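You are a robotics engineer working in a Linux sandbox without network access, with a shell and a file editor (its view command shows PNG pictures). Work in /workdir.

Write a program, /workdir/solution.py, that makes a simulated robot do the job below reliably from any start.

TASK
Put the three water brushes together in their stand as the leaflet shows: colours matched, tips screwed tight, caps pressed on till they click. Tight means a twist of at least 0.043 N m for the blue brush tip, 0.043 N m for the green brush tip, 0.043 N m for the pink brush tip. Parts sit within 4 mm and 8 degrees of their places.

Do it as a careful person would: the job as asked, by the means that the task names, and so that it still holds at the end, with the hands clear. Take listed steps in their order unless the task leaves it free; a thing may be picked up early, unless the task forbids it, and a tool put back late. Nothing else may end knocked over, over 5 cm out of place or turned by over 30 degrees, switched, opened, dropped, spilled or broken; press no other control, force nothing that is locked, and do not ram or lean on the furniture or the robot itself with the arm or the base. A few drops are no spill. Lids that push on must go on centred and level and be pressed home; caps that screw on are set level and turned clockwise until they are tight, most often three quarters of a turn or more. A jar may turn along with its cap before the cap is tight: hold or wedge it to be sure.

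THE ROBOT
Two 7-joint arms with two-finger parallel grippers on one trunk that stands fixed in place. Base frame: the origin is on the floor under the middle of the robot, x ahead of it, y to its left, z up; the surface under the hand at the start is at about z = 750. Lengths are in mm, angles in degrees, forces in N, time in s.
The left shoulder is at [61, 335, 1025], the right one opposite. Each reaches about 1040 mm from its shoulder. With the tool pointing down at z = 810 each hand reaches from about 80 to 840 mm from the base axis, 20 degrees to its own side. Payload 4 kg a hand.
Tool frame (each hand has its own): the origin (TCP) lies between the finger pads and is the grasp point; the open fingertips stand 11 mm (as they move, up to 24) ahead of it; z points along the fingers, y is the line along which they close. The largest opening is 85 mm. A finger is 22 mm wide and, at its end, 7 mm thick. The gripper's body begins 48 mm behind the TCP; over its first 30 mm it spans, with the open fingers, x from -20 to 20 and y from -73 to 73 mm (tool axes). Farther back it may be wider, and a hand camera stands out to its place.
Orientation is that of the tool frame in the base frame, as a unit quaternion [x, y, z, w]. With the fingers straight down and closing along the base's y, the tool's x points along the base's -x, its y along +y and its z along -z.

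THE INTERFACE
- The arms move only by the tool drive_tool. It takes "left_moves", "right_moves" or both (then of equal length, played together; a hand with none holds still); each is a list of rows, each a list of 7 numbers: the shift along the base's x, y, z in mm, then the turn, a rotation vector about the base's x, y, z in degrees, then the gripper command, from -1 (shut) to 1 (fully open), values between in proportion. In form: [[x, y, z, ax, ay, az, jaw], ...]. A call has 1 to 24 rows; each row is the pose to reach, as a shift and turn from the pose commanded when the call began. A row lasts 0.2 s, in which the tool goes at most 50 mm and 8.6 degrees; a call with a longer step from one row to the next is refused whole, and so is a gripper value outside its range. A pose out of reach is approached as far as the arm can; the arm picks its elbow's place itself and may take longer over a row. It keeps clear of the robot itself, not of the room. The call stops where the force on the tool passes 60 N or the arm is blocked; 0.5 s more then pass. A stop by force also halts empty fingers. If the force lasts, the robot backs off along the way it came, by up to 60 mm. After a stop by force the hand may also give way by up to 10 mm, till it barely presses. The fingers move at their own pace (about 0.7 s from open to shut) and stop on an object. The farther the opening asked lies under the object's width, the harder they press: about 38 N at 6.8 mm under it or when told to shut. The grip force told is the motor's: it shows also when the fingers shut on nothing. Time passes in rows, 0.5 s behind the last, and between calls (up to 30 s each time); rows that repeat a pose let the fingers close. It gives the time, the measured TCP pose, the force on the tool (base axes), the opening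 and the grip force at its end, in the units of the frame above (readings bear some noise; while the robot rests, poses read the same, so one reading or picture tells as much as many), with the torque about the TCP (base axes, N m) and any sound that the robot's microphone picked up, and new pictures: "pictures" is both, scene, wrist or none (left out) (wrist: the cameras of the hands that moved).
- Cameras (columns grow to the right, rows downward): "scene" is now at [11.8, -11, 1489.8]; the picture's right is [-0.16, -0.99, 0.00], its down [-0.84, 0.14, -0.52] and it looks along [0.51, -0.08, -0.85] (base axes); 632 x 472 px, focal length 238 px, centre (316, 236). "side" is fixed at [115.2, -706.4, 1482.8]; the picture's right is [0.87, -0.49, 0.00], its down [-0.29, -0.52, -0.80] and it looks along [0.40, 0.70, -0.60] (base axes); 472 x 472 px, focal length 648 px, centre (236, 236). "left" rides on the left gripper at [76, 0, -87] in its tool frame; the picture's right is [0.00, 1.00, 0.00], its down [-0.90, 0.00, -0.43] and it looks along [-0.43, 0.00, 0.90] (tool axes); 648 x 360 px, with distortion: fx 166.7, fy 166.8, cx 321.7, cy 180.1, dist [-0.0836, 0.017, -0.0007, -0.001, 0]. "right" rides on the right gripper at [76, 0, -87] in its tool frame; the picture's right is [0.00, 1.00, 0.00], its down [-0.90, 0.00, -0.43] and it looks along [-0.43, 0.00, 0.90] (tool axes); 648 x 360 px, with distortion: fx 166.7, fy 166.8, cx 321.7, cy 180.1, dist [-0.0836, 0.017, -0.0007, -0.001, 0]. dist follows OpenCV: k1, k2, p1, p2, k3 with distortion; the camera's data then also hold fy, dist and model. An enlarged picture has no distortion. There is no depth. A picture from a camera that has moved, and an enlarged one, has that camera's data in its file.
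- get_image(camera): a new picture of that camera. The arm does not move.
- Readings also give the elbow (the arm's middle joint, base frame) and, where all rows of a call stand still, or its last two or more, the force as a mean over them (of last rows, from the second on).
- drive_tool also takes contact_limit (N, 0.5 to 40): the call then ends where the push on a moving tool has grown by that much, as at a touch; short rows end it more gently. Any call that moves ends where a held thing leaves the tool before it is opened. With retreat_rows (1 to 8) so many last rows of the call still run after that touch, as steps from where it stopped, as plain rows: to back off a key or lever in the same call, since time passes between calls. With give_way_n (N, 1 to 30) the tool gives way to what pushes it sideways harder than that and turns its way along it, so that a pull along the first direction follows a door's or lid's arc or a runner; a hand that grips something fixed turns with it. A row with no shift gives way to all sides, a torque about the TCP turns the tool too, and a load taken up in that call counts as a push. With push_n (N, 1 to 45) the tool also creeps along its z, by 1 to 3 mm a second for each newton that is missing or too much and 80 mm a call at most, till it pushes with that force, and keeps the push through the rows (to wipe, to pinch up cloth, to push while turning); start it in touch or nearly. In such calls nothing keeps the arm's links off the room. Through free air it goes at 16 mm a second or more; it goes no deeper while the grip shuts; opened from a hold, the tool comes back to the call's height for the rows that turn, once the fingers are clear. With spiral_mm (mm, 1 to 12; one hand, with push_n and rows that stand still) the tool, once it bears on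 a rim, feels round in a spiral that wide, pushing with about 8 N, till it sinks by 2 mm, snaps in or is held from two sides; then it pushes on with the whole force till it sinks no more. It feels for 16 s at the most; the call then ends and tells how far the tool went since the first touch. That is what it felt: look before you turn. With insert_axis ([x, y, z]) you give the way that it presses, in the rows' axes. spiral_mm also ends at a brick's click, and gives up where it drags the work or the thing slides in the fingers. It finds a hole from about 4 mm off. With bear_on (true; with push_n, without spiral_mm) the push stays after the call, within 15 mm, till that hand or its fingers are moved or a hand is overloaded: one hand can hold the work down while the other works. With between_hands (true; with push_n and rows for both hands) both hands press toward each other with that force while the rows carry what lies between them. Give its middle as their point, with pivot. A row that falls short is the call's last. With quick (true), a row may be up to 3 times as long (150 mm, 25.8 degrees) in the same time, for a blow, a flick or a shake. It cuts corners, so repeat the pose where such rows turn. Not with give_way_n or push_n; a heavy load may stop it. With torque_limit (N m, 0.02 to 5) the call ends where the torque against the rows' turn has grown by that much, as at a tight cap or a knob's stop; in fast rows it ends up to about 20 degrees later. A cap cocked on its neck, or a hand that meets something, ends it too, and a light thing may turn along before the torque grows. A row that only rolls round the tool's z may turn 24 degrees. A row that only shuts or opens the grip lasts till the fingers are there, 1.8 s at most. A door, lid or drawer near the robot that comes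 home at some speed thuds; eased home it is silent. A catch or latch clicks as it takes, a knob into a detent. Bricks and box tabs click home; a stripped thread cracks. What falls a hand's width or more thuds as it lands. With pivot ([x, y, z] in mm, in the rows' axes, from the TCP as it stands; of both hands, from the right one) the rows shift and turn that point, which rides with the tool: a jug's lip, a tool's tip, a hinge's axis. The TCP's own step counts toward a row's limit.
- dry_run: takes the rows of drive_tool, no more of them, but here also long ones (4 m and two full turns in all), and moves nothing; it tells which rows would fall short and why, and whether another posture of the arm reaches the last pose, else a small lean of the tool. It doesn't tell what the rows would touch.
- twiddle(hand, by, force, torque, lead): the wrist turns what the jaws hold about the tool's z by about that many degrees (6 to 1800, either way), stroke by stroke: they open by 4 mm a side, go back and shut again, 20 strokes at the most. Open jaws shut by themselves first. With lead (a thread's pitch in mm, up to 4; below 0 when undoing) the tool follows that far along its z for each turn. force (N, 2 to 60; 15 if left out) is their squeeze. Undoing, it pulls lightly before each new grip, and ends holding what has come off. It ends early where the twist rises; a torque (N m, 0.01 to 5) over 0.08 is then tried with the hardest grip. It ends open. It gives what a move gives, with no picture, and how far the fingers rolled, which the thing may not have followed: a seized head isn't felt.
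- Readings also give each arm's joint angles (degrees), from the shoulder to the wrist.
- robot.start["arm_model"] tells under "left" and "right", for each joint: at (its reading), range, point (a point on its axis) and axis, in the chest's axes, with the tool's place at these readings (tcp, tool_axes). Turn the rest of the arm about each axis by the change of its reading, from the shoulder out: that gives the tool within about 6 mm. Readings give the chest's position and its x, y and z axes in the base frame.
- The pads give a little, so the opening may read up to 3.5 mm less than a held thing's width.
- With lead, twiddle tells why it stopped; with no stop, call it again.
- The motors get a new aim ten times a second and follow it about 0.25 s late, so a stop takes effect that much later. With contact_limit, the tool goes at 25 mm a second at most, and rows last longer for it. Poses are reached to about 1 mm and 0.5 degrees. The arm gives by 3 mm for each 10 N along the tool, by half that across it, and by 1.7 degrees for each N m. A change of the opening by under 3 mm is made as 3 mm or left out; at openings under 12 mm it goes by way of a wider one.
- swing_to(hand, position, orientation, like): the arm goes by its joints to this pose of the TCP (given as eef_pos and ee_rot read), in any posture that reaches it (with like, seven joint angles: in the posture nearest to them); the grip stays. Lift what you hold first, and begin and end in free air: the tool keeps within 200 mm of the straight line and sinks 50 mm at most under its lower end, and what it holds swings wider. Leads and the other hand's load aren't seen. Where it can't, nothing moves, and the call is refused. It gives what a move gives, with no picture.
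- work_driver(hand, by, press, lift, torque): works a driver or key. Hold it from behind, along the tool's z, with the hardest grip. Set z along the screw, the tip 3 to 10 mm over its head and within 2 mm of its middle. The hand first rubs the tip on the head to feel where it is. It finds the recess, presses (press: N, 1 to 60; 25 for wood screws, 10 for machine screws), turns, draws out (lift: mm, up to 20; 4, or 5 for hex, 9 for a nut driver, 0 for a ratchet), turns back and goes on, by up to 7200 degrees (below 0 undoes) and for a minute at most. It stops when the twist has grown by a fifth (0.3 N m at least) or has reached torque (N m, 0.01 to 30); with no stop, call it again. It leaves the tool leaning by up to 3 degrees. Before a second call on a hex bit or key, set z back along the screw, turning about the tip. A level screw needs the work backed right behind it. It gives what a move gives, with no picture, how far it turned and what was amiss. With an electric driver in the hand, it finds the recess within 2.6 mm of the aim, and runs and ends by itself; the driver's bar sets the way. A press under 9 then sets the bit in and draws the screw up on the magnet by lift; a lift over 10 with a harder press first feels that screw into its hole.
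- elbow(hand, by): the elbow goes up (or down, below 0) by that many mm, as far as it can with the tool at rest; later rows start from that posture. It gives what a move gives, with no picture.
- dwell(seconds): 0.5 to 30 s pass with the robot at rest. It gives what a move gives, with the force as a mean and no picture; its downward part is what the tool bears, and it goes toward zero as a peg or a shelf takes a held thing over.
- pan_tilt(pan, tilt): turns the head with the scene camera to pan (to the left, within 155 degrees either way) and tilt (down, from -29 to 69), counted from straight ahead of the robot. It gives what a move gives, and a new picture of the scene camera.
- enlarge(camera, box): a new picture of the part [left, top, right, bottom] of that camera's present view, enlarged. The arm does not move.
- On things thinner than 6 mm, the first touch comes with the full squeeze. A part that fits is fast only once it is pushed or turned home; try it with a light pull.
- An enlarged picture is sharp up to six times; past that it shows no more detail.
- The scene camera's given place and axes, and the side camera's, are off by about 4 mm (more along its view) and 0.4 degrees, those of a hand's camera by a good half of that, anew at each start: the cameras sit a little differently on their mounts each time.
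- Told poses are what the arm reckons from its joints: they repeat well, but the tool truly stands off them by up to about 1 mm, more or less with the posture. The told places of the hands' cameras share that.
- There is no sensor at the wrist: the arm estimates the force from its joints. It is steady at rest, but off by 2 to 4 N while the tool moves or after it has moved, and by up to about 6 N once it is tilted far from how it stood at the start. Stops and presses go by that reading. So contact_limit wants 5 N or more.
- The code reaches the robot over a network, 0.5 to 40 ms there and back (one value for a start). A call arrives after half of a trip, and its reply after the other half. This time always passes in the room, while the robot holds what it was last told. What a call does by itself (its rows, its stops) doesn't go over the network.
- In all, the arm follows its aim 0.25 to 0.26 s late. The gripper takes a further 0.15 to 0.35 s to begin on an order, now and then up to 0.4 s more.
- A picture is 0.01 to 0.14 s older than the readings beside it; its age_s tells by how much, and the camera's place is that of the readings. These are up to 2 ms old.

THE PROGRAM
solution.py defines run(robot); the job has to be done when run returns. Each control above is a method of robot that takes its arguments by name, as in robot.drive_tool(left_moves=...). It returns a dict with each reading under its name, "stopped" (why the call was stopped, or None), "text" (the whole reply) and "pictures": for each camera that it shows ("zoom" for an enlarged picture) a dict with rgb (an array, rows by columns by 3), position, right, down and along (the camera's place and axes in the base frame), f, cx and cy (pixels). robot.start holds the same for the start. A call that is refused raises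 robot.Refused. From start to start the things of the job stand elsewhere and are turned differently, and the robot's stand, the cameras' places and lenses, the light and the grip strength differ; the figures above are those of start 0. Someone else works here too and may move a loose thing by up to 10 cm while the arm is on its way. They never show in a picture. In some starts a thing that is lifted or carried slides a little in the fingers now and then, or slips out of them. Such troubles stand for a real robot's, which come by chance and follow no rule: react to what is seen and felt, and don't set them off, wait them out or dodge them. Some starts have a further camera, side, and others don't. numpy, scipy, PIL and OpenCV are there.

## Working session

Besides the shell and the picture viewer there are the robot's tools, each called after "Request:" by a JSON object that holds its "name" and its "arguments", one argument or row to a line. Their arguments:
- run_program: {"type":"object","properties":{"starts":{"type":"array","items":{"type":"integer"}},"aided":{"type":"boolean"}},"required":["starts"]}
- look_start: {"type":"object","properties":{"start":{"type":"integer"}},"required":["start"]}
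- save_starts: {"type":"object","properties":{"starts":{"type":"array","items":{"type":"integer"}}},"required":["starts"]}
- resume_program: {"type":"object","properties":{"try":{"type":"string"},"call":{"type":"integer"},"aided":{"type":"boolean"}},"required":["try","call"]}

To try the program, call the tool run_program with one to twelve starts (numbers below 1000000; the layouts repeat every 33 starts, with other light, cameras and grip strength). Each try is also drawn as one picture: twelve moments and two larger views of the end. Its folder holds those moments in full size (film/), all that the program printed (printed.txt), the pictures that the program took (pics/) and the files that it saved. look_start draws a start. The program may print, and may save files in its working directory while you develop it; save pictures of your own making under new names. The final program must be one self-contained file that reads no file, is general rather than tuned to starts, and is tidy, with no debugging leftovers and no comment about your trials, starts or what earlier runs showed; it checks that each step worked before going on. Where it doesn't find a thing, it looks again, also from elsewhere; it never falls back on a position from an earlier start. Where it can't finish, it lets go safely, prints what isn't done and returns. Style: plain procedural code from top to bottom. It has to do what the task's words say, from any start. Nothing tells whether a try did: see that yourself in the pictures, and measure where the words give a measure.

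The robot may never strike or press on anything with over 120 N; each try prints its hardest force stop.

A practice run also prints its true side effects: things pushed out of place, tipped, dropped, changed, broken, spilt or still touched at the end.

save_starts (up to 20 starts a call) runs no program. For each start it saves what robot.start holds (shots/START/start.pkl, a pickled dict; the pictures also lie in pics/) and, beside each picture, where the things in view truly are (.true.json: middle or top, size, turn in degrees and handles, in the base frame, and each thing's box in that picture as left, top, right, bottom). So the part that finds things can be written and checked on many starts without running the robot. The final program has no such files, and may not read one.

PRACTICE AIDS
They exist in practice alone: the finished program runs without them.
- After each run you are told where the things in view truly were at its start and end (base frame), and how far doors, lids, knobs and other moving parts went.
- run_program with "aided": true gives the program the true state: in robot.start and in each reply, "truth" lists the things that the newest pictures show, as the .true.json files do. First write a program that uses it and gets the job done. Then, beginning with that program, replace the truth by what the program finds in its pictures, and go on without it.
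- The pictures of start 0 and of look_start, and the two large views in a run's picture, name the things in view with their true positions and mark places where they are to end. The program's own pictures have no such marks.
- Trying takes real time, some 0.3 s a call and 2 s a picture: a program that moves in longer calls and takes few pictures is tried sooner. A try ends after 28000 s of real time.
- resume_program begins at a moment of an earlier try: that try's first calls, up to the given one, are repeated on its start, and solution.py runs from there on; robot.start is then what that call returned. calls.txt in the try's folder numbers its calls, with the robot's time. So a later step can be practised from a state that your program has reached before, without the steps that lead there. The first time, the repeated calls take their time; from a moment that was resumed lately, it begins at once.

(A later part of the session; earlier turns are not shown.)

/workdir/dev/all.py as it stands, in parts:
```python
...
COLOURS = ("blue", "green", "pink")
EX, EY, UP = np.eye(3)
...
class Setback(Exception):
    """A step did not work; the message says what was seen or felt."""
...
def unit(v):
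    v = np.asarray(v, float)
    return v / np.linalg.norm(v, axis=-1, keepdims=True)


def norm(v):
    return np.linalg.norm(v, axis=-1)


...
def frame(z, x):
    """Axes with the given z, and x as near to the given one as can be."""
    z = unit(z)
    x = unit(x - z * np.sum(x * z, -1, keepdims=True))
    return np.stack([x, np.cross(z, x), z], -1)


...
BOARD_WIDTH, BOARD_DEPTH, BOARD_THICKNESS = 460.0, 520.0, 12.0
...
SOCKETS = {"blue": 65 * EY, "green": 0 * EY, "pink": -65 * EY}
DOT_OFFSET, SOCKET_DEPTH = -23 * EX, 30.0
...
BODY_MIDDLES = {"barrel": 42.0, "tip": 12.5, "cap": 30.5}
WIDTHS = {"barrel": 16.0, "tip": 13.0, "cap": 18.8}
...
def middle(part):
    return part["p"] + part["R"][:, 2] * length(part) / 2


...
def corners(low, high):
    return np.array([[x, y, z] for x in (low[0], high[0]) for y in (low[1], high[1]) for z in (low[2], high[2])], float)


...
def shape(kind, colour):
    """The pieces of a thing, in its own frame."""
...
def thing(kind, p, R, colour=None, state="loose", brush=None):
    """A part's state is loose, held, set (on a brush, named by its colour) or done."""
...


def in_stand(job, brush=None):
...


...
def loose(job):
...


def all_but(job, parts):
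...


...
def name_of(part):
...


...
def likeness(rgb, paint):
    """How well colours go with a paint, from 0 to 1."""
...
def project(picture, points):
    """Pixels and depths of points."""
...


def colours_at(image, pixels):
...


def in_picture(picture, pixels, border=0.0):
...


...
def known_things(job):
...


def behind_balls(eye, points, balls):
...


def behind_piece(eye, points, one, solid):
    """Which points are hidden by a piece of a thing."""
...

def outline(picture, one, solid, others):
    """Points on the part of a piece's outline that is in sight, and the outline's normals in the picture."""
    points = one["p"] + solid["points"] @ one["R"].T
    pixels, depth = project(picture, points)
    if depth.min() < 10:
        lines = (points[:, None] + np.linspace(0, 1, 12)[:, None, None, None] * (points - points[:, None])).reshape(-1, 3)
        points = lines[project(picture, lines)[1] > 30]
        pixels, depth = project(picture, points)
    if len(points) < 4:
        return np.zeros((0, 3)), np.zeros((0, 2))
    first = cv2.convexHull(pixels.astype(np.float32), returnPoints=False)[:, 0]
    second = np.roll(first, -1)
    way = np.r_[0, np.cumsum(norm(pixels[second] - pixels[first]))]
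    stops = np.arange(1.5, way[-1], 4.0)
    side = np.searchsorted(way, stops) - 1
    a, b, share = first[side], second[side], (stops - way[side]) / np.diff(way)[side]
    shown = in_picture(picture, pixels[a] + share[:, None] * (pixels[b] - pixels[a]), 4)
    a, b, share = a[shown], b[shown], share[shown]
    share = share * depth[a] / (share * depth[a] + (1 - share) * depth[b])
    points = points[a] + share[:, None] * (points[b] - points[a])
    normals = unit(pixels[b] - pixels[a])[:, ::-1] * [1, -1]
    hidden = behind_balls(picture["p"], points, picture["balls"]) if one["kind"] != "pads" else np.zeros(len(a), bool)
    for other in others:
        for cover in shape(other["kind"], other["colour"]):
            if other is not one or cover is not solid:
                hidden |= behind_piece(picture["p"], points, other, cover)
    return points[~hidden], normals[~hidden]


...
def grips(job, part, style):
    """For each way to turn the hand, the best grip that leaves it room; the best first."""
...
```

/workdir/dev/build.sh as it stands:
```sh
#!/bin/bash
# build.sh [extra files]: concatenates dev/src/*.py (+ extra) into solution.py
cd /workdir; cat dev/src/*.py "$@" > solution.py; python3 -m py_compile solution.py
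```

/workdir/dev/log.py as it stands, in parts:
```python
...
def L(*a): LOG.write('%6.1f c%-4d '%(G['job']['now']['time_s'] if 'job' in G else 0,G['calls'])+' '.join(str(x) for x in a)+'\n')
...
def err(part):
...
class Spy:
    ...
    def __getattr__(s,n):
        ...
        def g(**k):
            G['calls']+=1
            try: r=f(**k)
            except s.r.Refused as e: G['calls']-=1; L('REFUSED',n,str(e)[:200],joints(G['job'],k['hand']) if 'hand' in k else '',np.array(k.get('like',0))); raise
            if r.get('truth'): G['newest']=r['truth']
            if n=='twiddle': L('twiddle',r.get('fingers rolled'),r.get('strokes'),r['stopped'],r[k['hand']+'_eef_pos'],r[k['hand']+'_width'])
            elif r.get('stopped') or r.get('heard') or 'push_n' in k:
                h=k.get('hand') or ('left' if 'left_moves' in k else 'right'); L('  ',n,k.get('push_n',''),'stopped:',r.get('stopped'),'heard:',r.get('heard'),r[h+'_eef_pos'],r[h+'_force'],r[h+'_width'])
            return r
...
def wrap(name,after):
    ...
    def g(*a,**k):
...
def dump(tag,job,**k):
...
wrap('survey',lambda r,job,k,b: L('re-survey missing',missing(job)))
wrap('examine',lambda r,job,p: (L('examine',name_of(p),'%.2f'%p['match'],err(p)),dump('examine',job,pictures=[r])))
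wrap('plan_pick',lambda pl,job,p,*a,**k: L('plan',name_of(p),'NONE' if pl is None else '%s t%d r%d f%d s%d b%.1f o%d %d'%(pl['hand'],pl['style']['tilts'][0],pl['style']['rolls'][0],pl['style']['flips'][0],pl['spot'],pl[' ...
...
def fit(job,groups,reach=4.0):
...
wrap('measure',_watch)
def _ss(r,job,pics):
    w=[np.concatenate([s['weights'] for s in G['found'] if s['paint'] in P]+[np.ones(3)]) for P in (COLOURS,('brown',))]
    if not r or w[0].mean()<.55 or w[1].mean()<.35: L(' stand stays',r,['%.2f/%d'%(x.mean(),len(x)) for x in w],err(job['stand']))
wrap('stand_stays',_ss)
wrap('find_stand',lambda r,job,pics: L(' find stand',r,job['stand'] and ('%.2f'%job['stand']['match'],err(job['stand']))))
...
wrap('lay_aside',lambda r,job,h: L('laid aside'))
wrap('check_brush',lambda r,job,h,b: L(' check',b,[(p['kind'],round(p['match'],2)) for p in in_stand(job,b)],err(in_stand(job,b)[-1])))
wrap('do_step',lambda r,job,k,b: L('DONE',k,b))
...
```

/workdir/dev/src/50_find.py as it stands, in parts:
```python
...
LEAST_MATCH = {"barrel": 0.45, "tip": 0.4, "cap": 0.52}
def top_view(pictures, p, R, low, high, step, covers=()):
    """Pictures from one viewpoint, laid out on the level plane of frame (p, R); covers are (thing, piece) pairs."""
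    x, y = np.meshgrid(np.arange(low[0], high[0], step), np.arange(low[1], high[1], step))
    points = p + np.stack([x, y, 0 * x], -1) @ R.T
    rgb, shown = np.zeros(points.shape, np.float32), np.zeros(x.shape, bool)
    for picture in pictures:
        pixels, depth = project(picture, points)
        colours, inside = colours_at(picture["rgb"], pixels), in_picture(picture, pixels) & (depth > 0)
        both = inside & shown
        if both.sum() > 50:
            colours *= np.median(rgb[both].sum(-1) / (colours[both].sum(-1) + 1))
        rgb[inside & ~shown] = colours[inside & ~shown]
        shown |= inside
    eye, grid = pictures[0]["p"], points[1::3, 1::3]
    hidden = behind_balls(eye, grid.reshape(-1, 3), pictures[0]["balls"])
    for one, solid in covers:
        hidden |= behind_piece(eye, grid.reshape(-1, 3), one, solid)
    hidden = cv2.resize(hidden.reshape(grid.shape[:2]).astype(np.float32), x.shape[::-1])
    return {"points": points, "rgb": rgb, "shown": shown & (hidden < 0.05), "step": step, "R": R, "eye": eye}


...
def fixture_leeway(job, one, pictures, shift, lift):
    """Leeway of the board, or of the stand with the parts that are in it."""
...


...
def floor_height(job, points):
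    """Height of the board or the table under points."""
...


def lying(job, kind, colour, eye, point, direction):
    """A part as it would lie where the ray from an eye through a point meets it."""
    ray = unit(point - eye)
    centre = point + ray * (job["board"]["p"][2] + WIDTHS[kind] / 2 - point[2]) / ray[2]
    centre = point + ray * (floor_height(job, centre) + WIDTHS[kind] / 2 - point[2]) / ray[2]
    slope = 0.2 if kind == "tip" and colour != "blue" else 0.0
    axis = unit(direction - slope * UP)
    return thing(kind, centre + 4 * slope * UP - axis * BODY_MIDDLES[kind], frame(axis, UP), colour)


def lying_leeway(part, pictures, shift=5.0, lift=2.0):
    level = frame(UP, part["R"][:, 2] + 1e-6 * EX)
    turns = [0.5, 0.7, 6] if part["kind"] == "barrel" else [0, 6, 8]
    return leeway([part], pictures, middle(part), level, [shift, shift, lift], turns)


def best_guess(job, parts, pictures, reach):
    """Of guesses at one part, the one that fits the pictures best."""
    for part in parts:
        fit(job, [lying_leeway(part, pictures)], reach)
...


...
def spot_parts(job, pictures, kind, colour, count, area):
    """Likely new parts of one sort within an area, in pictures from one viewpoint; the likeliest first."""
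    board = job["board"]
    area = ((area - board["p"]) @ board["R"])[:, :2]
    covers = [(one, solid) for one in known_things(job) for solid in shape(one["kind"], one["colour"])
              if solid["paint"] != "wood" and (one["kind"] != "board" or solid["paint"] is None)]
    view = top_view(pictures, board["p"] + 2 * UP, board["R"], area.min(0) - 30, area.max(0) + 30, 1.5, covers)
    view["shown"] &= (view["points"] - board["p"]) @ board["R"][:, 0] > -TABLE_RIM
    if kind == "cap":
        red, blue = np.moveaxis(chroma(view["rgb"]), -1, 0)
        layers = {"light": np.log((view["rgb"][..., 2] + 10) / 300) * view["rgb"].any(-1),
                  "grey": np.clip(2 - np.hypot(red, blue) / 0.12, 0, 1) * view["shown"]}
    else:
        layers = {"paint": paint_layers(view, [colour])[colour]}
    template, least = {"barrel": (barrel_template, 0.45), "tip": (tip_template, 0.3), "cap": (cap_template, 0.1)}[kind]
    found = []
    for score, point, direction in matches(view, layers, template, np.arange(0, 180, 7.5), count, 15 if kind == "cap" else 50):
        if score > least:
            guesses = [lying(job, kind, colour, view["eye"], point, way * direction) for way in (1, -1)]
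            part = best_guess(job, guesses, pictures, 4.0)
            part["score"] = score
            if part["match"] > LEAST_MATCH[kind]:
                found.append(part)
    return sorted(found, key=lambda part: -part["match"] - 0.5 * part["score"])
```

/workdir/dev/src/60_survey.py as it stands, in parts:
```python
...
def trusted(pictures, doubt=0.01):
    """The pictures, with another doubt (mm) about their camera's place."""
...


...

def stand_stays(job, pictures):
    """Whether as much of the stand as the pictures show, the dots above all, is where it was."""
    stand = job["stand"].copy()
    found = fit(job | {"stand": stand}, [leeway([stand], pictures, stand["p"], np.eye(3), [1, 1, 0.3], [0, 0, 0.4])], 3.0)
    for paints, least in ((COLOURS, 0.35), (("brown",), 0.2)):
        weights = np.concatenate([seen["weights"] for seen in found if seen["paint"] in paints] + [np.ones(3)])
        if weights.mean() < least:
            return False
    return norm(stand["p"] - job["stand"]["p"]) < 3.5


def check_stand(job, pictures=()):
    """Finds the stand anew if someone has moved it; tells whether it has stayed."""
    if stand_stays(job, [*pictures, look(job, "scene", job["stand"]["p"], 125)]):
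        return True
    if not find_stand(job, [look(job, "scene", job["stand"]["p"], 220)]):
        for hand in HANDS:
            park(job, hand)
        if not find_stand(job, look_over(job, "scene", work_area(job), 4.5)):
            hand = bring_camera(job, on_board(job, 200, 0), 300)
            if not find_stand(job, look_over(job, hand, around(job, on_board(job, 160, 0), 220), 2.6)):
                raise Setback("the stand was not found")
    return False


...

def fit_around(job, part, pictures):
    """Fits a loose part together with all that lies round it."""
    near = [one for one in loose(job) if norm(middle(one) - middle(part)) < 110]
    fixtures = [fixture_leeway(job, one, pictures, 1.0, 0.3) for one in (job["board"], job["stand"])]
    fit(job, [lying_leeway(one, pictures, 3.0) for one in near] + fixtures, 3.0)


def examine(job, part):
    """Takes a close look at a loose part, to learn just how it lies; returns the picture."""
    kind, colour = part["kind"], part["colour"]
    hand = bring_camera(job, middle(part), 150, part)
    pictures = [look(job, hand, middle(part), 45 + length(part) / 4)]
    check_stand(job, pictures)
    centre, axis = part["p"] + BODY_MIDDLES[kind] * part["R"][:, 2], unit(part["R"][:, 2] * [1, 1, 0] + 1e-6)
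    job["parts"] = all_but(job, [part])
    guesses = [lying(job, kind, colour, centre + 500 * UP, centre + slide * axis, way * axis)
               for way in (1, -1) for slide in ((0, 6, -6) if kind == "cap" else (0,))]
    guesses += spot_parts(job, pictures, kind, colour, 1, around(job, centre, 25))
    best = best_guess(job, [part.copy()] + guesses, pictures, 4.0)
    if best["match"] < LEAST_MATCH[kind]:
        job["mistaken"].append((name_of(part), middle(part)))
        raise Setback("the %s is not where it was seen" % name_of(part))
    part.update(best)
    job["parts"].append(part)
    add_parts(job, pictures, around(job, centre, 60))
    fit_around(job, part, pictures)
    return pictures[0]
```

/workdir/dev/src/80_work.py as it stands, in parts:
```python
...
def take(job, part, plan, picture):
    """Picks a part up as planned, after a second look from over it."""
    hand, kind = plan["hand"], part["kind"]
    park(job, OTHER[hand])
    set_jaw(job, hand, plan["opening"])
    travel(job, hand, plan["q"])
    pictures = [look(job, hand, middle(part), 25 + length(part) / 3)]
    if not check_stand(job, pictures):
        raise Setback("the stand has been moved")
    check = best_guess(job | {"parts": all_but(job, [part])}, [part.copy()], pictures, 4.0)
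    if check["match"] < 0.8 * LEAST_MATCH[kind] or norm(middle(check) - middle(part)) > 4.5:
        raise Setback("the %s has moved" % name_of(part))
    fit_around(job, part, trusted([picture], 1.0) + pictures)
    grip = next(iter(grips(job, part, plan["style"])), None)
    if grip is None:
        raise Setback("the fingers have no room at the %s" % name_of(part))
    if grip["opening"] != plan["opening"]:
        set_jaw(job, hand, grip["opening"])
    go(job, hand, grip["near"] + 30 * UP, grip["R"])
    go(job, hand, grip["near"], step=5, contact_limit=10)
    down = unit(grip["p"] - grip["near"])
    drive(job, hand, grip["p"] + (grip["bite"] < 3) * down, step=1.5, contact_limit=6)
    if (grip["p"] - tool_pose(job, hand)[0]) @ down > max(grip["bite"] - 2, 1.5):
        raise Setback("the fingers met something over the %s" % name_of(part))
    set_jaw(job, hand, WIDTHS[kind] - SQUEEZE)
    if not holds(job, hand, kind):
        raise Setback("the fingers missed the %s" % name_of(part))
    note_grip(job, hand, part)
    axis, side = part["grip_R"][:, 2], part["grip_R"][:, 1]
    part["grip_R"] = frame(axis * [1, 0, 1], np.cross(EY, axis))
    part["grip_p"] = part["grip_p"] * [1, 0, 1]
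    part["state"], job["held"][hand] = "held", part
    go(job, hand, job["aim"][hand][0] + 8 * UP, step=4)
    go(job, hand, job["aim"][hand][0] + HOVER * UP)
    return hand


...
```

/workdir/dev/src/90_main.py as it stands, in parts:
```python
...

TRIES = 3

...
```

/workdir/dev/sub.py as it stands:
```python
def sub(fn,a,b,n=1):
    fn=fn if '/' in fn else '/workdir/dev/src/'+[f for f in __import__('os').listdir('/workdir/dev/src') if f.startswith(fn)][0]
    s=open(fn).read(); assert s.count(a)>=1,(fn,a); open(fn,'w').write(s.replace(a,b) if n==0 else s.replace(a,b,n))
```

```bash
cd /workdir && python3 - <<'E'
exec(open('/workdir/dev/sub.py').read())
s=open('dev/src/60_survey.py').read()
a=s.index('def stand_stays'); b=s.index('def check_stand')
s=s[:a]+'''def stand_stays(job, pictures):
    """Whether the stand's dots and barrels, as far as they are in sight, show their colours where they should."""
    stand, alike = job["stand"], []
    for picture in pictures:
        marks = [(stand["p"] + stand["R"] @ (SOCKETS[name] + DOT_OFFSET), name) for name in COLOURS]
        marks += [(middle(part) + 12 * UP + 16 * unit(picture["p"] - middle(part) - 12 * UP), part["colour"])
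                  for part in in_stand(job) if part["kind"] == "barrel"]
        points = np.array([point for point, _ in marks])
        pixels, depth = project(picture, points)
        shown = in_picture(picture, pixels, 6) & (depth > 30) & ~hidden(picture, points, known_things(job))
        colours = colours_at(picture["rgb"], pixels[None])[0]
        alike += [likeness(colours[i], marks[i][1]) > 0.25 for i in np.flatnonzero(shown)]
    return 2 * sum(alike) + 1 > len(alike)


'''+s[b:]
a=s.index('def fit_around'); b=s.index('def examine')
s=s[:a]+'''def fit_around(job, part, pictures):
    """Fits a loose part and its neighbours; returns the job with the board as it is seen there."""
    near = [one for one in loose(job) if norm(middle(one) - middle(part)) < 110]
    local = job | {"board": job["board"].copy()}
    groups = [lying_leeway(one, pictures, 3.0) for one in near] + [fixture_leeway(local, local["board"], pictures, 0.7, 0.3)]
    fit(local, groups, 3.0)
    return local


'''+s[b:]
open('dev/src/60_survey.py','w').write(s)
sub('60','''    guesses = [lying(job, kind, colour, centre + 500 * UP, centre + slide * axis, way * axis)
               for way in (1, -1) for slide in ((0, 6, -6) if kind == "cap" else (0,))]
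''','''    guesses = [guess for slide in ((0, 6, -6) if kind == "cap" else (0,))
               for guess in lying(job, kind, colour, pictures[0]["p"], centre + slide * axis, axis)]
''')
sub('40','''def outline(picture, one, solid, others):''','''def hidden(picture, points, things, own=(None, None)):
    """Which points are hidden by the robot or by the things, but for one piece of a thing."""
    covered = behind_balls(picture["p"], points, picture["balls"])
    for one in things:
        for solid in shape(one["kind"], one["colour"]):
            if one is not own[0] or solid is not own[1]:
                covered |= behind_piece(picture["p"], points, one, solid)
    return covered


def outline(picture, one, solid, others):''')
sub('40','''    hidden = behind_balls(picture["p"], points, picture["balls"]) if one["kind"] != "pads" else np.zeros(len(a), bool)
    for other in others:
        for cover in shape(other["kind"], other["colour"]):
            if other is not one or cover is not solid:
                hidden |= behind_piece(picture["p"], points, other, cover)
    return points[~hidden], normals[~hidden]
''','''    shown = ~hidden(picture, points, others, (one, solid)) | (one["kind"] == "pads")
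    return points[shown], normals[shown]
''')
sub('50','''    hidden = behind_balls(eye, grid.reshape(-1, 3), pictures[0]["balls"])
    for one, solid in covers:
        hidden |= behind_piece(eye, grid.reshape(-1, 3), one, solid)
    hidden = cv2.resize(hidden.reshape(grid.shape[:2]).astype(np.float32), x.shape[::-1])
    return {"points": points, "rgb": rgb, "shown": shown & (hidden < 0.05),''','''    covered = behind_balls(eye, grid.reshape(-1, 3), pictures[0]["balls"])
    for one, solid in covers:
        covered |= behind_piece(eye, grid.reshape(-1, 3), one, solid)
    covered = cv2.resize(covered.reshape(grid.shape[:2]).astype(np.float32), x.shape[::-1])
    return {"points": points, "rgb": rgb, "shown": shown & (covered < 0.05),''')
s=open('dev/src/50_find.py').read()
a=s.index('def lying('); b=s.index('def lying_leeway')
s=s[:a]+'''def lying(job, kind, colour, eye, point, direction):
    """The ways in which a part may lie where the ray from an eye through a point meets it.

    It may point either way; at the board's edge it may lie on the board, on the table, or on both.
    """
    ray, reach, guesses = unit(point - eye), BODY_MIDDLES[kind], []
    rough = point + ray * (job["table_z"] + (BOARD_THICKNESS + WIDTHS[kind]) / 2 - point[2]) / ray[2]
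    ends = rough + np.outer([-reach - 5, reach + 5], direction)
    floors = [set(floor_height(job, end + corners([-7, -7, 0], [7, 7, 0]))) for end in ends]
    for back, front in set(itertools.product(*floors)) | {(max(floors[0] | floors[1]),) * 2}:
        for way in (1, -1):
            slope = 0.2 if kind == "tip" and colour != "blue" and back == front else 0.0
            centre = point + ray * ((back + front + WIDTHS[kind]) / 2 + 1.5 * slope - point[2]) / ray[2]
            axis = unit(way * (direction + (front - back) / (2 * reach + 10) * UP) - slope * UP)
            guesses.append(thing(kind, centre - reach * axis, frame(axis, UP), colour))
    return guesses


'''+s[b:]
open('dev/src/50_find.py','w').write(s)
sub('50','''            guesses = [lying(job, kind, colour, view["eye"], point, way * direction) for way in (1, -1)]
            part = best_guess(job, guesses, pictures, 4.0)''','''            part = best_guess(job, lying(job, kind, colour, view["eye"], point, direction), pictures, 4.0)''')
sub('80','''    check = best_guess(job | {"parts": all_but(job, [part])}, [part.copy()], pictures, 4.0)
    if check["match"] < 0.8 * LEAST_MATCH[kind] or norm(middle(check) - middle(part)) > 4.5:
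        raise Setback("the %s has moved" % name_of(part))
    fit_around(job, part, trusted([picture], 1.0) + pictures)
    grip = next(iter(grips(job, part, plan["style"])), None)
''','''    first = part["match"]
    second = best_guess(job | {"parts": all_but(job, [part])}, [part.copy()], pictures, 4.0)["match"]
    local = fit_around(job, part, trusted([picture], 1.0) + pictures)
    if second < 0.8 * LEAST_MATCH[kind] or part["match"] < 0.85 * min(first, second):
        raise Setback("the %s has moved" % name_of(part))
    grip = next(iter(grips(local, part, plan["style"])), None)
''')
sub('80','''    axis, side = part["grip_R"][:, 2], part["grip_R"][:, 1]
''','''    axis = part["grip_R"][:, 2]
''')
s=open('dev/log.py').read()
a=s.index('def _ss'); b=s.index("wrap('stand_stays'")
s=s[:a]+'''def _ss(r,job,pics):
    if not r: L(' stand stays',r,err(job['stand'])); dump('stand',job,pictures=pics)
'''+s[b:]
s=s.replace("(p['kind'],round(p['match'],2))","'%.2f'%p['match']").replace("'stopped:',r.get('stopped'),'heard:',r.get('heard')","(r.get('stopped') or '').replace('the force on the tool changed by as much as was asked; the commanded pose now lies on the row\\'s line, as far along as the tool got','touch'),r.get('heard') or ''")
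open('dev/log.py','w').write(s)
sub('90','TRIES = 3','TRIES = 4')
E
dev/build.sh dev/log.py
```

```text
(no output)
```

Request:
{"name": "run_program", "arguments": {
  "starts": [1,2,3,4,5,6],
  "aided": true
}}

```text
start 1: the program ran to its end; ended at 931 s after 479 calls; force stops 0; side effects: none; picture: runs/022_start1/film.png
truly, at the start (base frame, mm): water brush stand middle [479.0, 103.0, 780.0], turned -77.0 degrees; blue brush barrel middle [345.0, 96.0, 770.0], turned 90.0 degrees; green brush barrel middle [395.0, 96.0, 770.0], turned 90.0 degrees; pink brush barrel middle [295.0, 96.0, 770.0], turned 90.0 degrees; blue brush tip middle [360.0, 331.0, 769.0], turned 146.0 degrees; water brush cap middle [404.0, -37.0, 771.0], turned -108.0 degrees; green brush tip middle [268.0, 139.0, 768.0], turned 90.0 degrees; water brush cap middle [363.0, -104.0, 771.0], turned -34.0 degrees; pink brush tip middle [524.0, 278.0, 768.0], turned -170.0 degrees; water brush cap middle [322.0, 15.0, 771.0], turned -80.0 degrees; leaflet middle [672.0, 100.0, 895.0], turned -90.0 degrees; water brush drawing board middle [515.0, 100.0, 762.0], turned -90.0 degrees
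truly, at the end (base frame, mm): water brush stand middle [479.0, 103.0, 780.0], turned -77.0 degrees; blue brush barrel middle [464.0, 167.0, 818.0], turned -77.0 degrees; green brush barrel middle [479.0, 103.0, 818.0], turned -81.0 degrees; pink brush barrel middle [494.0, 40.0, 818.0], turned 102.0 degrees; blue brush tip middle [464.0, 167.0, 879.0], turned 79.0 degrees; water brush cap middle [479.0, 103.0, 884.0], turned -167.0 degrees; green brush tip middle [479.0, 103.0, 881.0], turned 113.0 degrees; water brush cap middle [494.0, 40.0, 884.0], turned -153.0 degrees; pink brush tip middle [494.0, 40.0, 883.0], turned -64.0 degrees; water brush cap middle [464.0, 167.0, 884.0], turned -33.0 degrees
The tip of the green brush: the green tip can't be set down as it is held.
All three brushes are together.
robot time 931, cpu 33, calls 478

start 2: the program ran to its end; ended at 980 s after 543 calls; force stops 0; side effects: none; picture: runs/022_start2/film.png
truly, at the start (base frame, mm): water brush stand middle [439.0, 3.0, 780.0], turned 84.0 degrees; blue brush barrel middle [295.0, 46.0, 770.0], turned 90.0 degrees; green brush barrel middle [345.0, 46.0, 770.0], turned 90.0 degrees; pink brush barrel middle [245.0, 46.0, 770.0], turned 90.0 degrees; blue brush tip middle [245.0, 148.0, 769.0], turned -153.0 degrees; water brush cap middle [312.0, -99.0, 771.0], turned 174.0 degrees; green brush tip middle [285.0, 144.0, 767.0], turned 18.0 degrees; water brush cap middle [487.0, -149.0, 771.0], turned -42.0 degrees; pink brush tip middle [425.0, 190.0, 767.0], turned 38.0 degrees; water brush cap middle [362.0, -212.0, 759.0], turned 131.0 degrees; leaflet middle [622.0, 50.0, 895.0], turned -90.0 degrees; water brush drawing board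 middle [465.0, 50.0, 762.0], turned -90.0 degrees
truly, at the end (base frame, mm): water brush stand middle [440.0, 3.0, 780.0], turned 84.0 degrees; blue brush barrel middle [433.0, -62.0, 818.0], turned 81.0 degrees; green brush barrel middle [440.0, 3.0, 818.0], turned -100.0 degrees; pink brush barrel middle [447.0, 68.0, 818.0], turned -98.0 degrees; blue brush tip middle [433.0, -62.0, 879.0], turned -170.0 degrees; water brush cap middle [312.0, -99.0, 771.0], turned 174.0 degrees; green brush tip middle [440.0, 3.0, 881.0], turned -152.0 degrees; water brush cap middle [440.0, 3.0, 884.0], turned -28.0 degrees; pink brush tip middle [447.0, 68.0, 883.0], turned 82.0 degrees; water brush cap middle [433.0, -62.0, 884.0], turned 20.0 degrees
The barrel of the blue brush: the blue barrel is not where it was seen.
The tip of the blue brush: the fingers have no room at the blue tip.
The tip of the blue brush: the fingers have no room at the blue tip.
The cap of the green brush: the cap is not where it was seen.
The cap of the pink brush: the cap is not where it was seen.
The cap of the pink brush: the cap has moved.
The cap of the pink brush: the cap has moved.
The cap of the pink brush: the cap is not where it was seen.
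Not done: cap of the pink brush.
robot time 980, cpu 57, calls 543

start 3: the program ran to its end; ended at 870 s after 438 calls; force stops 0; side effects: none; picture: runs/022_start3/film.png
truly, at the start (base frame, mm): water brush stand middle [450.0, 167.0, 780.0], turned 95.0 degrees; blue brush barrel middle [295.0, 146.0, 770.0], turned 91.0 degrees; green brush barrel middle [345.0, 146.0, 770.0], turned 91.0 degrees; pink brush barrel middle [245.0, 146.0, 770.0], turned 91.0 degrees; blue brush tip middle [449.0, 320.0, 769.0], turned 34.0 degrees; water brush cap middle [454.0, -25.0, 771.0], turned 98.0 degrees; green brush tip middle [373.0, 182.0, 767.0], turned -67.0 degrees; water brush cap middle [251.0, -29.0, 771.0], turned -20.0 degrees; pink brush tip middle [248.0, 257.0, 767.0], turned 134.0 degrees; water brush cap middle [547.0, -124.0, 759.0], turned -36.0 degrees; leaflet middle [622.0, 150.0, 895.0], turned -90.0 degrees; water brush drawing board middle [465.0, 150.0, 762.0], turned -90.0 degrees
truly, at the end (base frame, mm): water brush stand middle [450.0, 167.0, 780.0], turned 95.0 degrees; blue brush barrel middle [455.0, 102.0, 818.0], turned 93.0 degrees; green brush barrel middle [450.0, 167.0, 818.0], turned -86.0 degrees; pink brush barrel middle [444.0, 232.0, 818.0], turned -85.0 degrees; blue brush tip middle [455.0, 102.0, 879.0], turned -135.0 degrees; water brush cap middle [450.0, 167.0, 884.0], turned 169.0 degrees; green brush tip middle [450.0, 167.0, 881.0], turned 33.0 degrees; water brush cap middle [455.0, 102.0, 884.0], turned 159.0 degrees; pink brush tip middle [444.0, 232.0, 883.0], turned -129.0 degrees; water brush cap middle [444.0, 232.0, 884.0], turned 147.0 degrees
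All three brushes are together.
robot time 870, cpu 32, calls 438

start 4: the program ran to its end; ended at 1039 s after 515 calls; force stops 0; side effects: none; picture: runs/022_start4/film.png
truly, at the start (base frame, mm): water brush stand middle [470.0, 150.0, 780.0], turned -90.0 degrees; blue brush barrel middle [345.0, 145.0, 770.0], turned 89.0 degrees; green brush barrel middle [395.0, 145.0, 770.0], turned 89.0 degrees; pink brush barrel middle [295.0, 145.0, 770.0], turned 89.0 degrees; blue brush tip middle [554.0, 273.0, 769.0], turned -20.0 degrees; water brush cap middle [377.0, 67.0, 771.0], turned 36.0 degrees; green brush tip middle [235.0, 305.0, 756.0], turned -10.0 degrees; water brush cap middle [458.0, 11.0, 771.0], turned -112.0 degrees; pink brush tip middle [371.0, 242.0, 768.0], turned 142.0 degrees; water brush cap middle [314.0, 56.0, 771.0], turned 53.0 degrees; leaflet middle [672.0, 150.0, 895.0], turned -90.0 degrees; water brush drawing board middle [515.0, 150.0, 762.0], turned -90.0 degrees
truly, at the end (base frame, mm): water brush stand middle [470.0, 150.0, 780.0], turned -90.0 degrees; blue brush barrel middle [470.0, 215.0, 818.0], turned -91.0 degrees; green brush barrel middle [470.0, 151.0, 818.0], turned -90.0 degrees; pink brush barrel middle [470.0, 85.0, 818.0], turned 90.0 degrees; blue brush tip middle [470.0, 215.0, 879.0], turned -59.0 degrees; water brush cap middle [470.0, 151.0, 884.0], turned -38.0 degrees; green brush tip middle [470.0, 151.0, 881.0], turned -104.0 degrees; water brush cap middle [470.0, 215.0, 884.0], turned -5.0 degrees; pink brush tip middle [470.0, 85.0, 883.0], turned 29.0 degrees; water brush cap middle [470.0, 85.0, 884.0], turned 165.0 degrees
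The tip of the blue brush: the blue tip can't be set down as it is held.
The cap of the pink brush: the fingers have no room at the cap.
The cap of the pink brush: the fingers have no room at the cap.
All three brushes are together.
robot time 1039, cpu 40, calls 515

start 5: the program ran to its end; ended at 667 s after 347 calls; force stops 0; side effects: none; picture: runs/022_start5/film.png
truly, at the start (base frame, mm): water brush stand middle [419.0, 172.0, 780.0], turned 91.0 degrees; blue brush barrel middle [295.0, 195.0, 770.0], turned 89.0 degrees; green brush barrel middle [345.0, 195.0, 770.0], turned 89.0 degrees; pink brush barrel middle [245.0, 195.0, 770.0], turned 89.0 degrees; blue brush tip middle [209.0, 318.0, 769.0], turned -93.0 degrees; water brush cap middle [489.0, 217.0, 771.0], turned -156.0 degrees; green brush tip middle [260.0, 70.0, 768.0], turned -130.0 degrees; water brush cap middle [458.0, -25.0, 771.0], turned 91.0 degrees; pink brush tip middle [426.0, 415.0, 768.0], turned -179.0 degrees; water brush cap middle [498.0, 80.0, 771.0], turned -28.0 degrees; leaflet middle [622.0, 200.0, 895.0], turned -90.0 degrees; water brush drawing board middle [465.0, 200.0, 762.0], turned -90.0 degrees
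truly, at the end (base frame, mm): water brush stand middle [419.0, 172.0, 780.0], turned 91.0 degrees; blue brush barrel middle [295.0, 196.0, 770.0], turned 89.0 degrees; green brush barrel middle [419.0, 172.0, 818.0], turned -92.0 degrees; pink brush barrel middle [418.0, 237.0, 818.0], turned -94.0 degrees; blue brush tip middle [207.0, 318.0, 769.0], turned -179.0 degrees; water brush cap middle [419.0, 172.0, 884.0], turned 140.0 degrees; green brush tip middle [419.0, 172.0, 881.0], turned 27.0 degrees; water brush cap middle [458.0, -25.0, 771.0], turned 91.0 degrees; pink brush tip middle [418.0, 237.0, 883.0], turned -153.0 degrees; water brush cap middle [418.0, 237.0, 884.0], turned -7.0 degrees
The barrel of the blue brush: the fingers have no room at the blue barrel.
The barrel of the blue brush: the fingers have no room at the blue barrel.
The barrel of the blue brush: the fingers have no room at the blue barrel.
The barrel of the blue brush: the fingers have no room at the blue barrel.
Not done: barrel of the blue brush, tip of the blue brush, cap of the blue brush.
robot time 667, cpu 28, calls 347

start 6: the program ran to its end; ended at 947 s after 507 calls; force stops 0; side effects: none; picture: runs/022_start6/film.png
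truly, at the start (base frame, mm): water brush stand middle [470.0, 0.0, 780.0], turned -90.0 degrees; blue brush barrel middle [345.0, -4.0, 770.0], turned 89.0 degrees; green brush barrel middle [395.0, -4.0, 770.0], turned 89.0 degrees; pink brush barrel middle [295.0, -4.0, 770.0], turned 89.0 degrees; blue brush tip middle [375.0, 153.0, 769.0], turned 6.0 degrees; water brush cap middle [310.0, -102.0, 771.0], turned 67.0 degrees; green brush tip middle [347.0, -103.0, 767.0], turned -89.0 degrees; water brush cap middle [537.0, -152.0, 771.0], turned -62.0 degrees; pink brush tip middle [268.0, 122.0, 767.0], turned 164.0 degrees; water brush cap middle [400.0, -122.0, 771.0], turned -114.0 degrees; leaflet middle [672.0, 0.0, 895.0], turned -90.0 degrees; water brush drawing board middle [515.0, 0.0, 762.0], turned -90.0 degrees
truly, at the end (base frame, mm): water brush stand middle [470.0, 0.0, 780.0], turned -90.0 degrees; blue brush barrel middle [470.0, 65.0, 818.0], turned -91.0 degrees; green brush barrel middle [470.0, 0.0, 818.0], turned 90.0 degrees; pink brush barrel middle [470.0, -65.0, 818.0], turned 89.0 degrees; blue brush tip middle [470.0, 65.0, 879.0], turned 89.0 degrees; water brush cap middle [470.0, 0.0, 884.0], turned 50.0 degrees; green brush tip middle [470.0, 0.0, 881.0], turned -45.0 degrees; water brush cap middle [470.0, 65.0, 884.0], turned -32.0 degrees; pink brush tip middle [470.0, -65.0, 883.0], turned -77.0 degrees; water brush cap middle [470.0, -65.0, 884.0], turned 175.0 degrees
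The tip of the green brush: the green tip can't be set down as it is held.
The cap of the green brush: the cap is not where it was seen.
All three brushes are together.
robot time 947, cpu 40, calls 507
```

```bash
cd /workdir && cat > dev/g.sh <<'E'
#!/bin/bash
# g.sh run start pattern before after
grep -E -B${4:-4} -A${5:-0} "${3:-PRINT}" /workdir/runs/$1_start$2/log.txt | grep -v SETBACK | cut -c1-${W:-200}
E
chmod +x dev/g.sh; echo S5; dev/g.sh 022 5 "PRINT The" 6 | head -14; echo S2; dev/g.sh 022 2 "PRINT The" 6; echo S1;  dev/g.sh 022 1 "PRINT The" 8; echo S4;  dev/g.sh 022 4 "PRINT The" 7; echo S6;  dev/g.sh 022 6 "PRINT The" 8; grep -h REFUSED runs/022*/log.txt
```

```text
S5
  75.2 c66   DONE barrel green
  81.6 c71   examine blue barrel 0.85 err[-0.1  0.4  0.5] tilt 89/90
  81.6 c71   plan blue barrel left t50 r0 f1 s60 b7.0 o13 105
  90.9 c77    second look blue barrel 0.85 err[ 0.3  0.6 -1.2] tilt 90/90 [ 0.3  0.4 -0.2]
  90.9 c77   PRINT The barrel of the blue brush: the fingers have no room at the blue barrel.
  99.3 c82   examine blue barrel 0.84 err[ 0.4  0.1 -0.5] tilt 90/90
  99.3 c82   plan blue barrel left t50 r0 f1 s60 b6.0 o8 111
 107.6 c88    second look blue barrel 0.85 err[ 0.4  0.6 -1.1] tilt 90/90 [-0.1  0.5  0.3]
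 107.6 c88   PRINT The barrel of the blue brush: the fingers have no room at the blue barrel.
--
 151.1 c121  DONE barrel pink
 157.1 c126  examine blue barrel 0.84 err[ 0.  -0.1 -0.1] tilt 90/90
 157.1 c126  plan blue barrel left t50 r0 f1 s60 b7.0 o13 106
 167.1 c132   second look blue barrel 0.85 err[-0.  -0.1 -0.5] tilt 90/90 [-0.1 -0.  -0.1]
S2
  81.4 c72    watch m 0.68 0.52 off [-0.6  0.4  1.2] grip [-39.7   0.3  59.2] [ 7.7 -0.1 -6.4] err[-0.4 -0.8 -0.1] tilt 0/0 | tgt err[ 1.1 -1.1 -0.8] tilt 0/0 scene [-2.1 -0.2  3.2] [100, 175, 80, 330
  84.8 c74   set on green
  84.8 c76    check green ['0.84'] err[-0.3 -1.1 -1.1] tilt 0/0
  84.8 c76   DONE barrel green
  90.9 c82   PRINT The barrel of the blue brush: the blue barrel is not where it was seen.
--
 533.0 c270  DONE tip green
 539.3 c276  examine blue tip 0.83 err[-0.5  0.4 -0.1] tilt 90/91
 539.3 c276  plan blue tip left t50 r0 f1 s9 b5.0 o13 91
 549.9 c283   second look blue tip 0.85 err[ 0.7  0.1 -0.5] tilt 91/91 [ 1.3 -0.5  0.2]
 549.9 c283  PRINT The tip of the blue brush: the fingers have no room at the blue tip.
 560.9 c289  examine blue tip 0.84 err[-0.4  0.2  0. ] tilt 89/91
 560.9 c289  plan blue tip left t50 r0 f1 s9 b5.0 o13 90
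 571.5 c296   second look blue tip 0.85 err[ 0.7 -0.  -0.5] tilt 91/91 [ 1.2 -0.5  0. ]
 571.5 c296  PRINT The tip of the blue brush: the fingers have no room at the blue tip.
--
 686.8 c343  twiddle 235.0 4 the twist at the wrist rose to the torque asked for [432.9, -59.6, 886.5] 20.5
 723.6 c344  twiddle 23.0 2 the twist at the wrist rose to the torque asked for [433.1, -59.8, 886.4] 20.8
 738.2 c347   check blue ['0.79', '0.77'] err[0.2 0.  0.7] tilt 0/0
 738.2 c347  DONE tip blue
 748.8 c353  PRINT The cap of the green brush: the cap is not where it was seen.
--
 866.3 c451     drive_tool 28  snap [433.7, -58.0, 937.2] [1.1, 0.7, 27.4] 0.0
 869.5 c454   check blue ['0.78', '0.00', '0.80'] err[-1.   0.6  2. ] tilt 0/0
 869.5 c454  DONE cap blue
 886.5 c478  re-survey missing []
 891.0 c481  PRINT The cap of the pink brush: the cap is not where it was seen.
 913.1 c508  re-survey missing []
 918.0 c511  examine cap 0.60 err[-243.6  247.3 -115.3] tilt 91/0
 918.0 c511  plan cap right t10 r0 f1 s32 b5.0 o13 154
 932.9 c518   second look cap 0.44 err[-245.5  246.8 -114.4] tilt 90/0 [-2.2  1.2 -0.2]
 932.9 c518  PRINT The cap of the pink brush: the cap has moved.
 951.1 c528  examine cap 0.58 err[-242.4  238.  -111.9] tilt 90/0
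 951.1 c528  plan cap left t50 r0 f1 s32 b8.0 o13 89
 960.6 c534   second look cap 0.48 err[-244.4  238.8 -110.6] tilt 91/0 [-2.2 -0.3  0.8]
 960.6 c534  PRINT The cap of the pink brush: the cap has moved.
 971.0 c539  PRINT The cap of the pink brush: the cap is not where it was seen.
S1
 342.8 c194   check pink ['0.71', '0.72'] err[0.7 2.  1.3] tilt 1/0
 342.8 c194  DONE tip pink
 355.9 c200  examine green tip 0.84 err[-1.9  0.9  0. ] tilt 105/102
 355.9 c200  plan green tip right t0 r-8 f1 s9 b3.0 o13 184
 371.4 c207   second look green tip 0.88 err[-0.7  1.6 -0. ] tilt 103/102 [ 1.2  0.7 -0. ]
 380.1 c213  taken green tip w 12.8 f 14.6 [-6.1  0.  21.2] [10.  0. -0.]
 380.1 c213  PRINT The tip of the green brush: the green tip can't be set down as it is held.
S4
 415.9 c214  DONE tip pink
 418.0 c217  examine blue tip 0.79 err[-0.8 -0.8 -1.1] tilt 89/91
 418.0 c217  plan blue tip left t0 r0 f1 s9 b4.0 o13 110
 423.5 c221   second look blue tip 0.87 err[-0.8 -0.7 -0.7] tilt 92/91 [-0.1  0.  -0. ]
 431.7 c227  taken blue tip w 12.9 f 14.6 [-6.1  0.  19.2] [10.  0. -0.]
 431.7 c227  PRINT The tip of the blue brush: the blue tip can't be set down as it is held.
--
 891.5 c432   check blue ['0.80', '0.00', '0.80'] err[-0.9 -0.5  1.9] tilt 0/0
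 891.5 c432  DONE cap blue
 896.8 c437  examine cap 0.77 err[ 0.1 -0.5  0.6] tilt 88/90
 896.8 c437  plan cap right t50 r0 f1 s32 b8.0 o13 91
 924.6 c445   second look cap 0.75 err[1.5 0.5 0.6] tilt 90/90 [1.5 0.9 0.2]
 924.6 c445  PRINT The cap of the pink brush: the fingers have no room at the cap.
 945.6 c455  examine cap 0.80 err[ 0.3 -0.2  0.2] tilt 87/90
 945.6 c455  plan cap right t50 r0 f1 s32 b8.0 o13 91
 964.9 c463   second look cap 0.78 err[ 0.9  1.1 -0.1] tilt 91/90 [0.7 1.2 0.2]
 964.9 c463  PRINT The cap of the pink brush: the fingers have no room at the cap.
S6
 210.3 c159     drive_tool  stopped in row 18 (right hand): touch  [315.0, -19.5, 791.9] [-0.4, -1.5, 2.0] 18.8
 216.9 c161  laid aside
 222.6 c167  examine green tip 0.85 err[-1.5 -0.4 -0.1] tilt 106/102
 222.6 c167  plan green tip right t30 r0 f1 s9 b6.0 o13 84
 231.1 c174   second look green tip 0.87 err[-1.8  0.1  0.3] tilt 104/102 [-0.2  0.4  0.1]
 239.3 c180  taken green tip w 12.5 f 19.5 [-0.2  0.  23.8] [ 8.7 -0.  -5. ]
 239.3 c180  PRINT The tip of the green brush: the green tip can't be set down as it is held.
--
 634.7 c333   check pink ['0.85', '0.73'] err[0.4 0.  0.3] tilt 0/0
 640.1 c336  twiddle 1030.0 6 None [469.7, -63.5, 888.0] 19.5
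 704.5 c337  twiddle 53.0 3 the twist at the wrist rose to the torque asked for [469.0, -64.4, 887.8] 19.5
 726.7 c338  twiddle 2.0 2 the twist at the wrist rose to the torque asked for [468.9, -64.7, 887.6] 19.5
 739.6 c341   check pink ['0.72', '0.74'] err[-1.4 -1.   0.4] tilt 0/0
 739.6 c341  DONE tip pink
 744.1 c346  PRINT The cap of the green brush: the cap is not where it was seen.
 112.1 c87   REFUSED swing_to it found no way there; nothing moved [ 14.3  15.8 -29.4 128.9  41.1  23.5   3.2] [ -3.4  10.7 -15.9 139.1  83.3 -17.4 -15.8]
```

```bash
cd /workdir && ls runs/022_start2/pics | awk 'NR%40==0' | head; grep -n -E "^(34[89]|35[0-3]|47[89]|48[01]|50[89]|51[01]|53[5-9]) " runs/022_start2/calls.txt | tr '\n' ';'; ls runs/022_start2/pics | grep -E "^(35[0-3]|48[01]|51[01]|53[89]|08[012])_.*png"; ls runs/022_start6/pics | grep -E "^(34[3-6])_.*png"; cat dev/m.py
```

```text
023_zoom.png
078_zoom.png
142_zoom.png
187_zoom.png
255_zoom.png
326_zoom.png
389_zoom.png
452_zoom.png
505_zoom.png
535_zoom.png
348:348 741.2 s swing_to;349:349 743.9 s swing_to;350:350 746.4 s swing_to;351:351 748.8 s swing_to;352:352 748.8 s enlarge;353:353 748.8 s enlarge;478:478 886.5 s enlarge;479:479 891.0 s swing_to;480:480 891.0 s enlarge;481:481 891.0 s enlarge;508:508 913.2 s enlarge;509:509 918.0 s swing_to;510:510 918.0 s enlarge;511:511 918.0 s enlarge;535:535 962.3 s dwell;536:536 964.3 s drive_tool;537:537 971.0 s swing_to;538:538 971.0 s enlarge;539:539 971.0 s enlarge;082_zoom.png
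480_zoom.png
481_zoom.png
510_zoom.png
538_zoom.png
539_zoom.png
343_zoom.png
import sys,cv2,numpy as np,glob,os
# usage: m.py out ncols files...
out,n=sys.argv[1],int(sys.argv[2]); fs=sys.argv[3:]
ims=[cv2.imread(f) for f in fs]
sc=float(os.environ.get('SC',1))
ims=[cv2.resize(i,None,fx=sc,fy=sc,interpolation=cv2.INTER_AREA if sc<1 else cv2.INTER_CUBIC) for i in ims]
h=max(i.shape[0] for i in ims);w=max(i.shape[1] for i in ims)
R=(len(ims)+n-1)//n
M=np.zeros((R*h,n*w,3),np.uint8)
for k,i in enumerate(ims):
    cv2.putText(i,os.path.basename(fs[k])[:-4],(3,14),0,.5,(0,255,255),1)
    M[k//n*h:k//n*h+i.shape[0],k%n*w:k%n*w+i.shape[1]]=i
cv2.imwrite(out,M)
```

```bash
cd /workdir && ls runs/022_start2/pics | grep png | tr '\n' ' ' | cut -c1-100; ls runs/022_start2/pics | grep -c png; grep -c enlarge runs/022_start2/calls.txt;  ls runs/022_start2/pics | grep -E "^(3[45]|4[78])[0-9]_.*png" | tr '\n' ' '; cat runs/022_start2/pics/480_zoom.json | head -c 600; grep -E "^(34[0-9]|35[0-9]) " runs/022_start2/calls.txt | tr '\n' ';'
```

```text
000_left.png 000_right.png 000_scene.png 000_side.png 001_zoom.png 002_zoom.png 006_zoom.png 007_zoo
226
220
340_zoom.png 341_zoom.png 345_zoom.png 346_zoom.png 357_zoom.png 358_zoom.png 359_zoom.png 470_zoom.png 471_zoom.png 472_zoom.png 475_zoom.png 476_zoom.png 480_zoom.png 481_zoom.png 488_zoom.png 489_zoom.png {"position": [495.7, -144.3, 961.5], "right": [0.798, 0.6026, 0.0071], "down": [0.2577, -0.3305, -0.9079], "along": [-0.5448, 0.7263, -0.419], "f": 488.0, "cx": 318.7, "cy": 118.6, "age_s": 0.049}340 621.3 s drive_tool;341 625.8 s drive_tool;342 686.8 s twiddle;343 723.6 s twiddle;344 736.5 s twiddle;345 738.2 s drive_tool;346 738.2 s enlarge;347 738.2 s enlarge;348 741.2 s swing_to;349 743.9 s swing_to;350 746.4 s swing_to;351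 748.8 s swing_to;352 748.8 s enlarge;353 748.8 s enlarge;354 750.6 s dwell;355 752.5 s drive_tool;356 754.6 s swing_to;357 754.6 s enlarge;358 754.7 s enlarge;359 759.7 s swing_to;
```

```bash
cd /workdir/runs/022_start2/pics && ls | grep -E "^(3[56]|5[0-9])[0-9]_.*png" | tr '\n' ' '; SC=0.66 python3 ../../../dev/m.py /workdir/dev/o.png 3 357_zoom.png 358_zoom.png 359_zoom.png $(ls | grep -E "^5[0-9][0-9]_.*png" | tail -12 | head -9)
```

```text
357_zoom.png 358_zoom.png 359_zoom.png 362_zoom.png 363_zoom.png 366_zoom.png 367_zoom.png 502_zoom.png 503_zoom.png 504_zoom.png 505_zoom.png 506_zoom.png 507_zoom.png 508_zoom.png 509_zoom.png 510_zoom.png 513_zoom.png 514_zoom.png 515_zoom.png 516_zoom.png 518_zoom.png 519_zoom.png 520_zoom.png 521_zoom.png 522_zoom.png 523_zoom.png 526_zoom.png 527_zoom.png 533_zoom.png 534_zoom.png 535_zoom.png 536_zoom.png 537_zoom.png 538_zoom.png 539_zoom.png 540_zoom.png 541_zoom.png 544_zoom.png 545_zoom.png 546_zoom.png 547_zoom.png 549_zoom.png 550_zoom.png 551_zoom.png 552_zoom.png 553_zoom.png 554_zoom.png 556_zoom.png 557_zoom.png 563_zoom.png 564_zoom.png 574_zoom.png 575_zoom.png 580_zoom.png 581_zoom.png 585_zoom.png 586_zoom.png 
```

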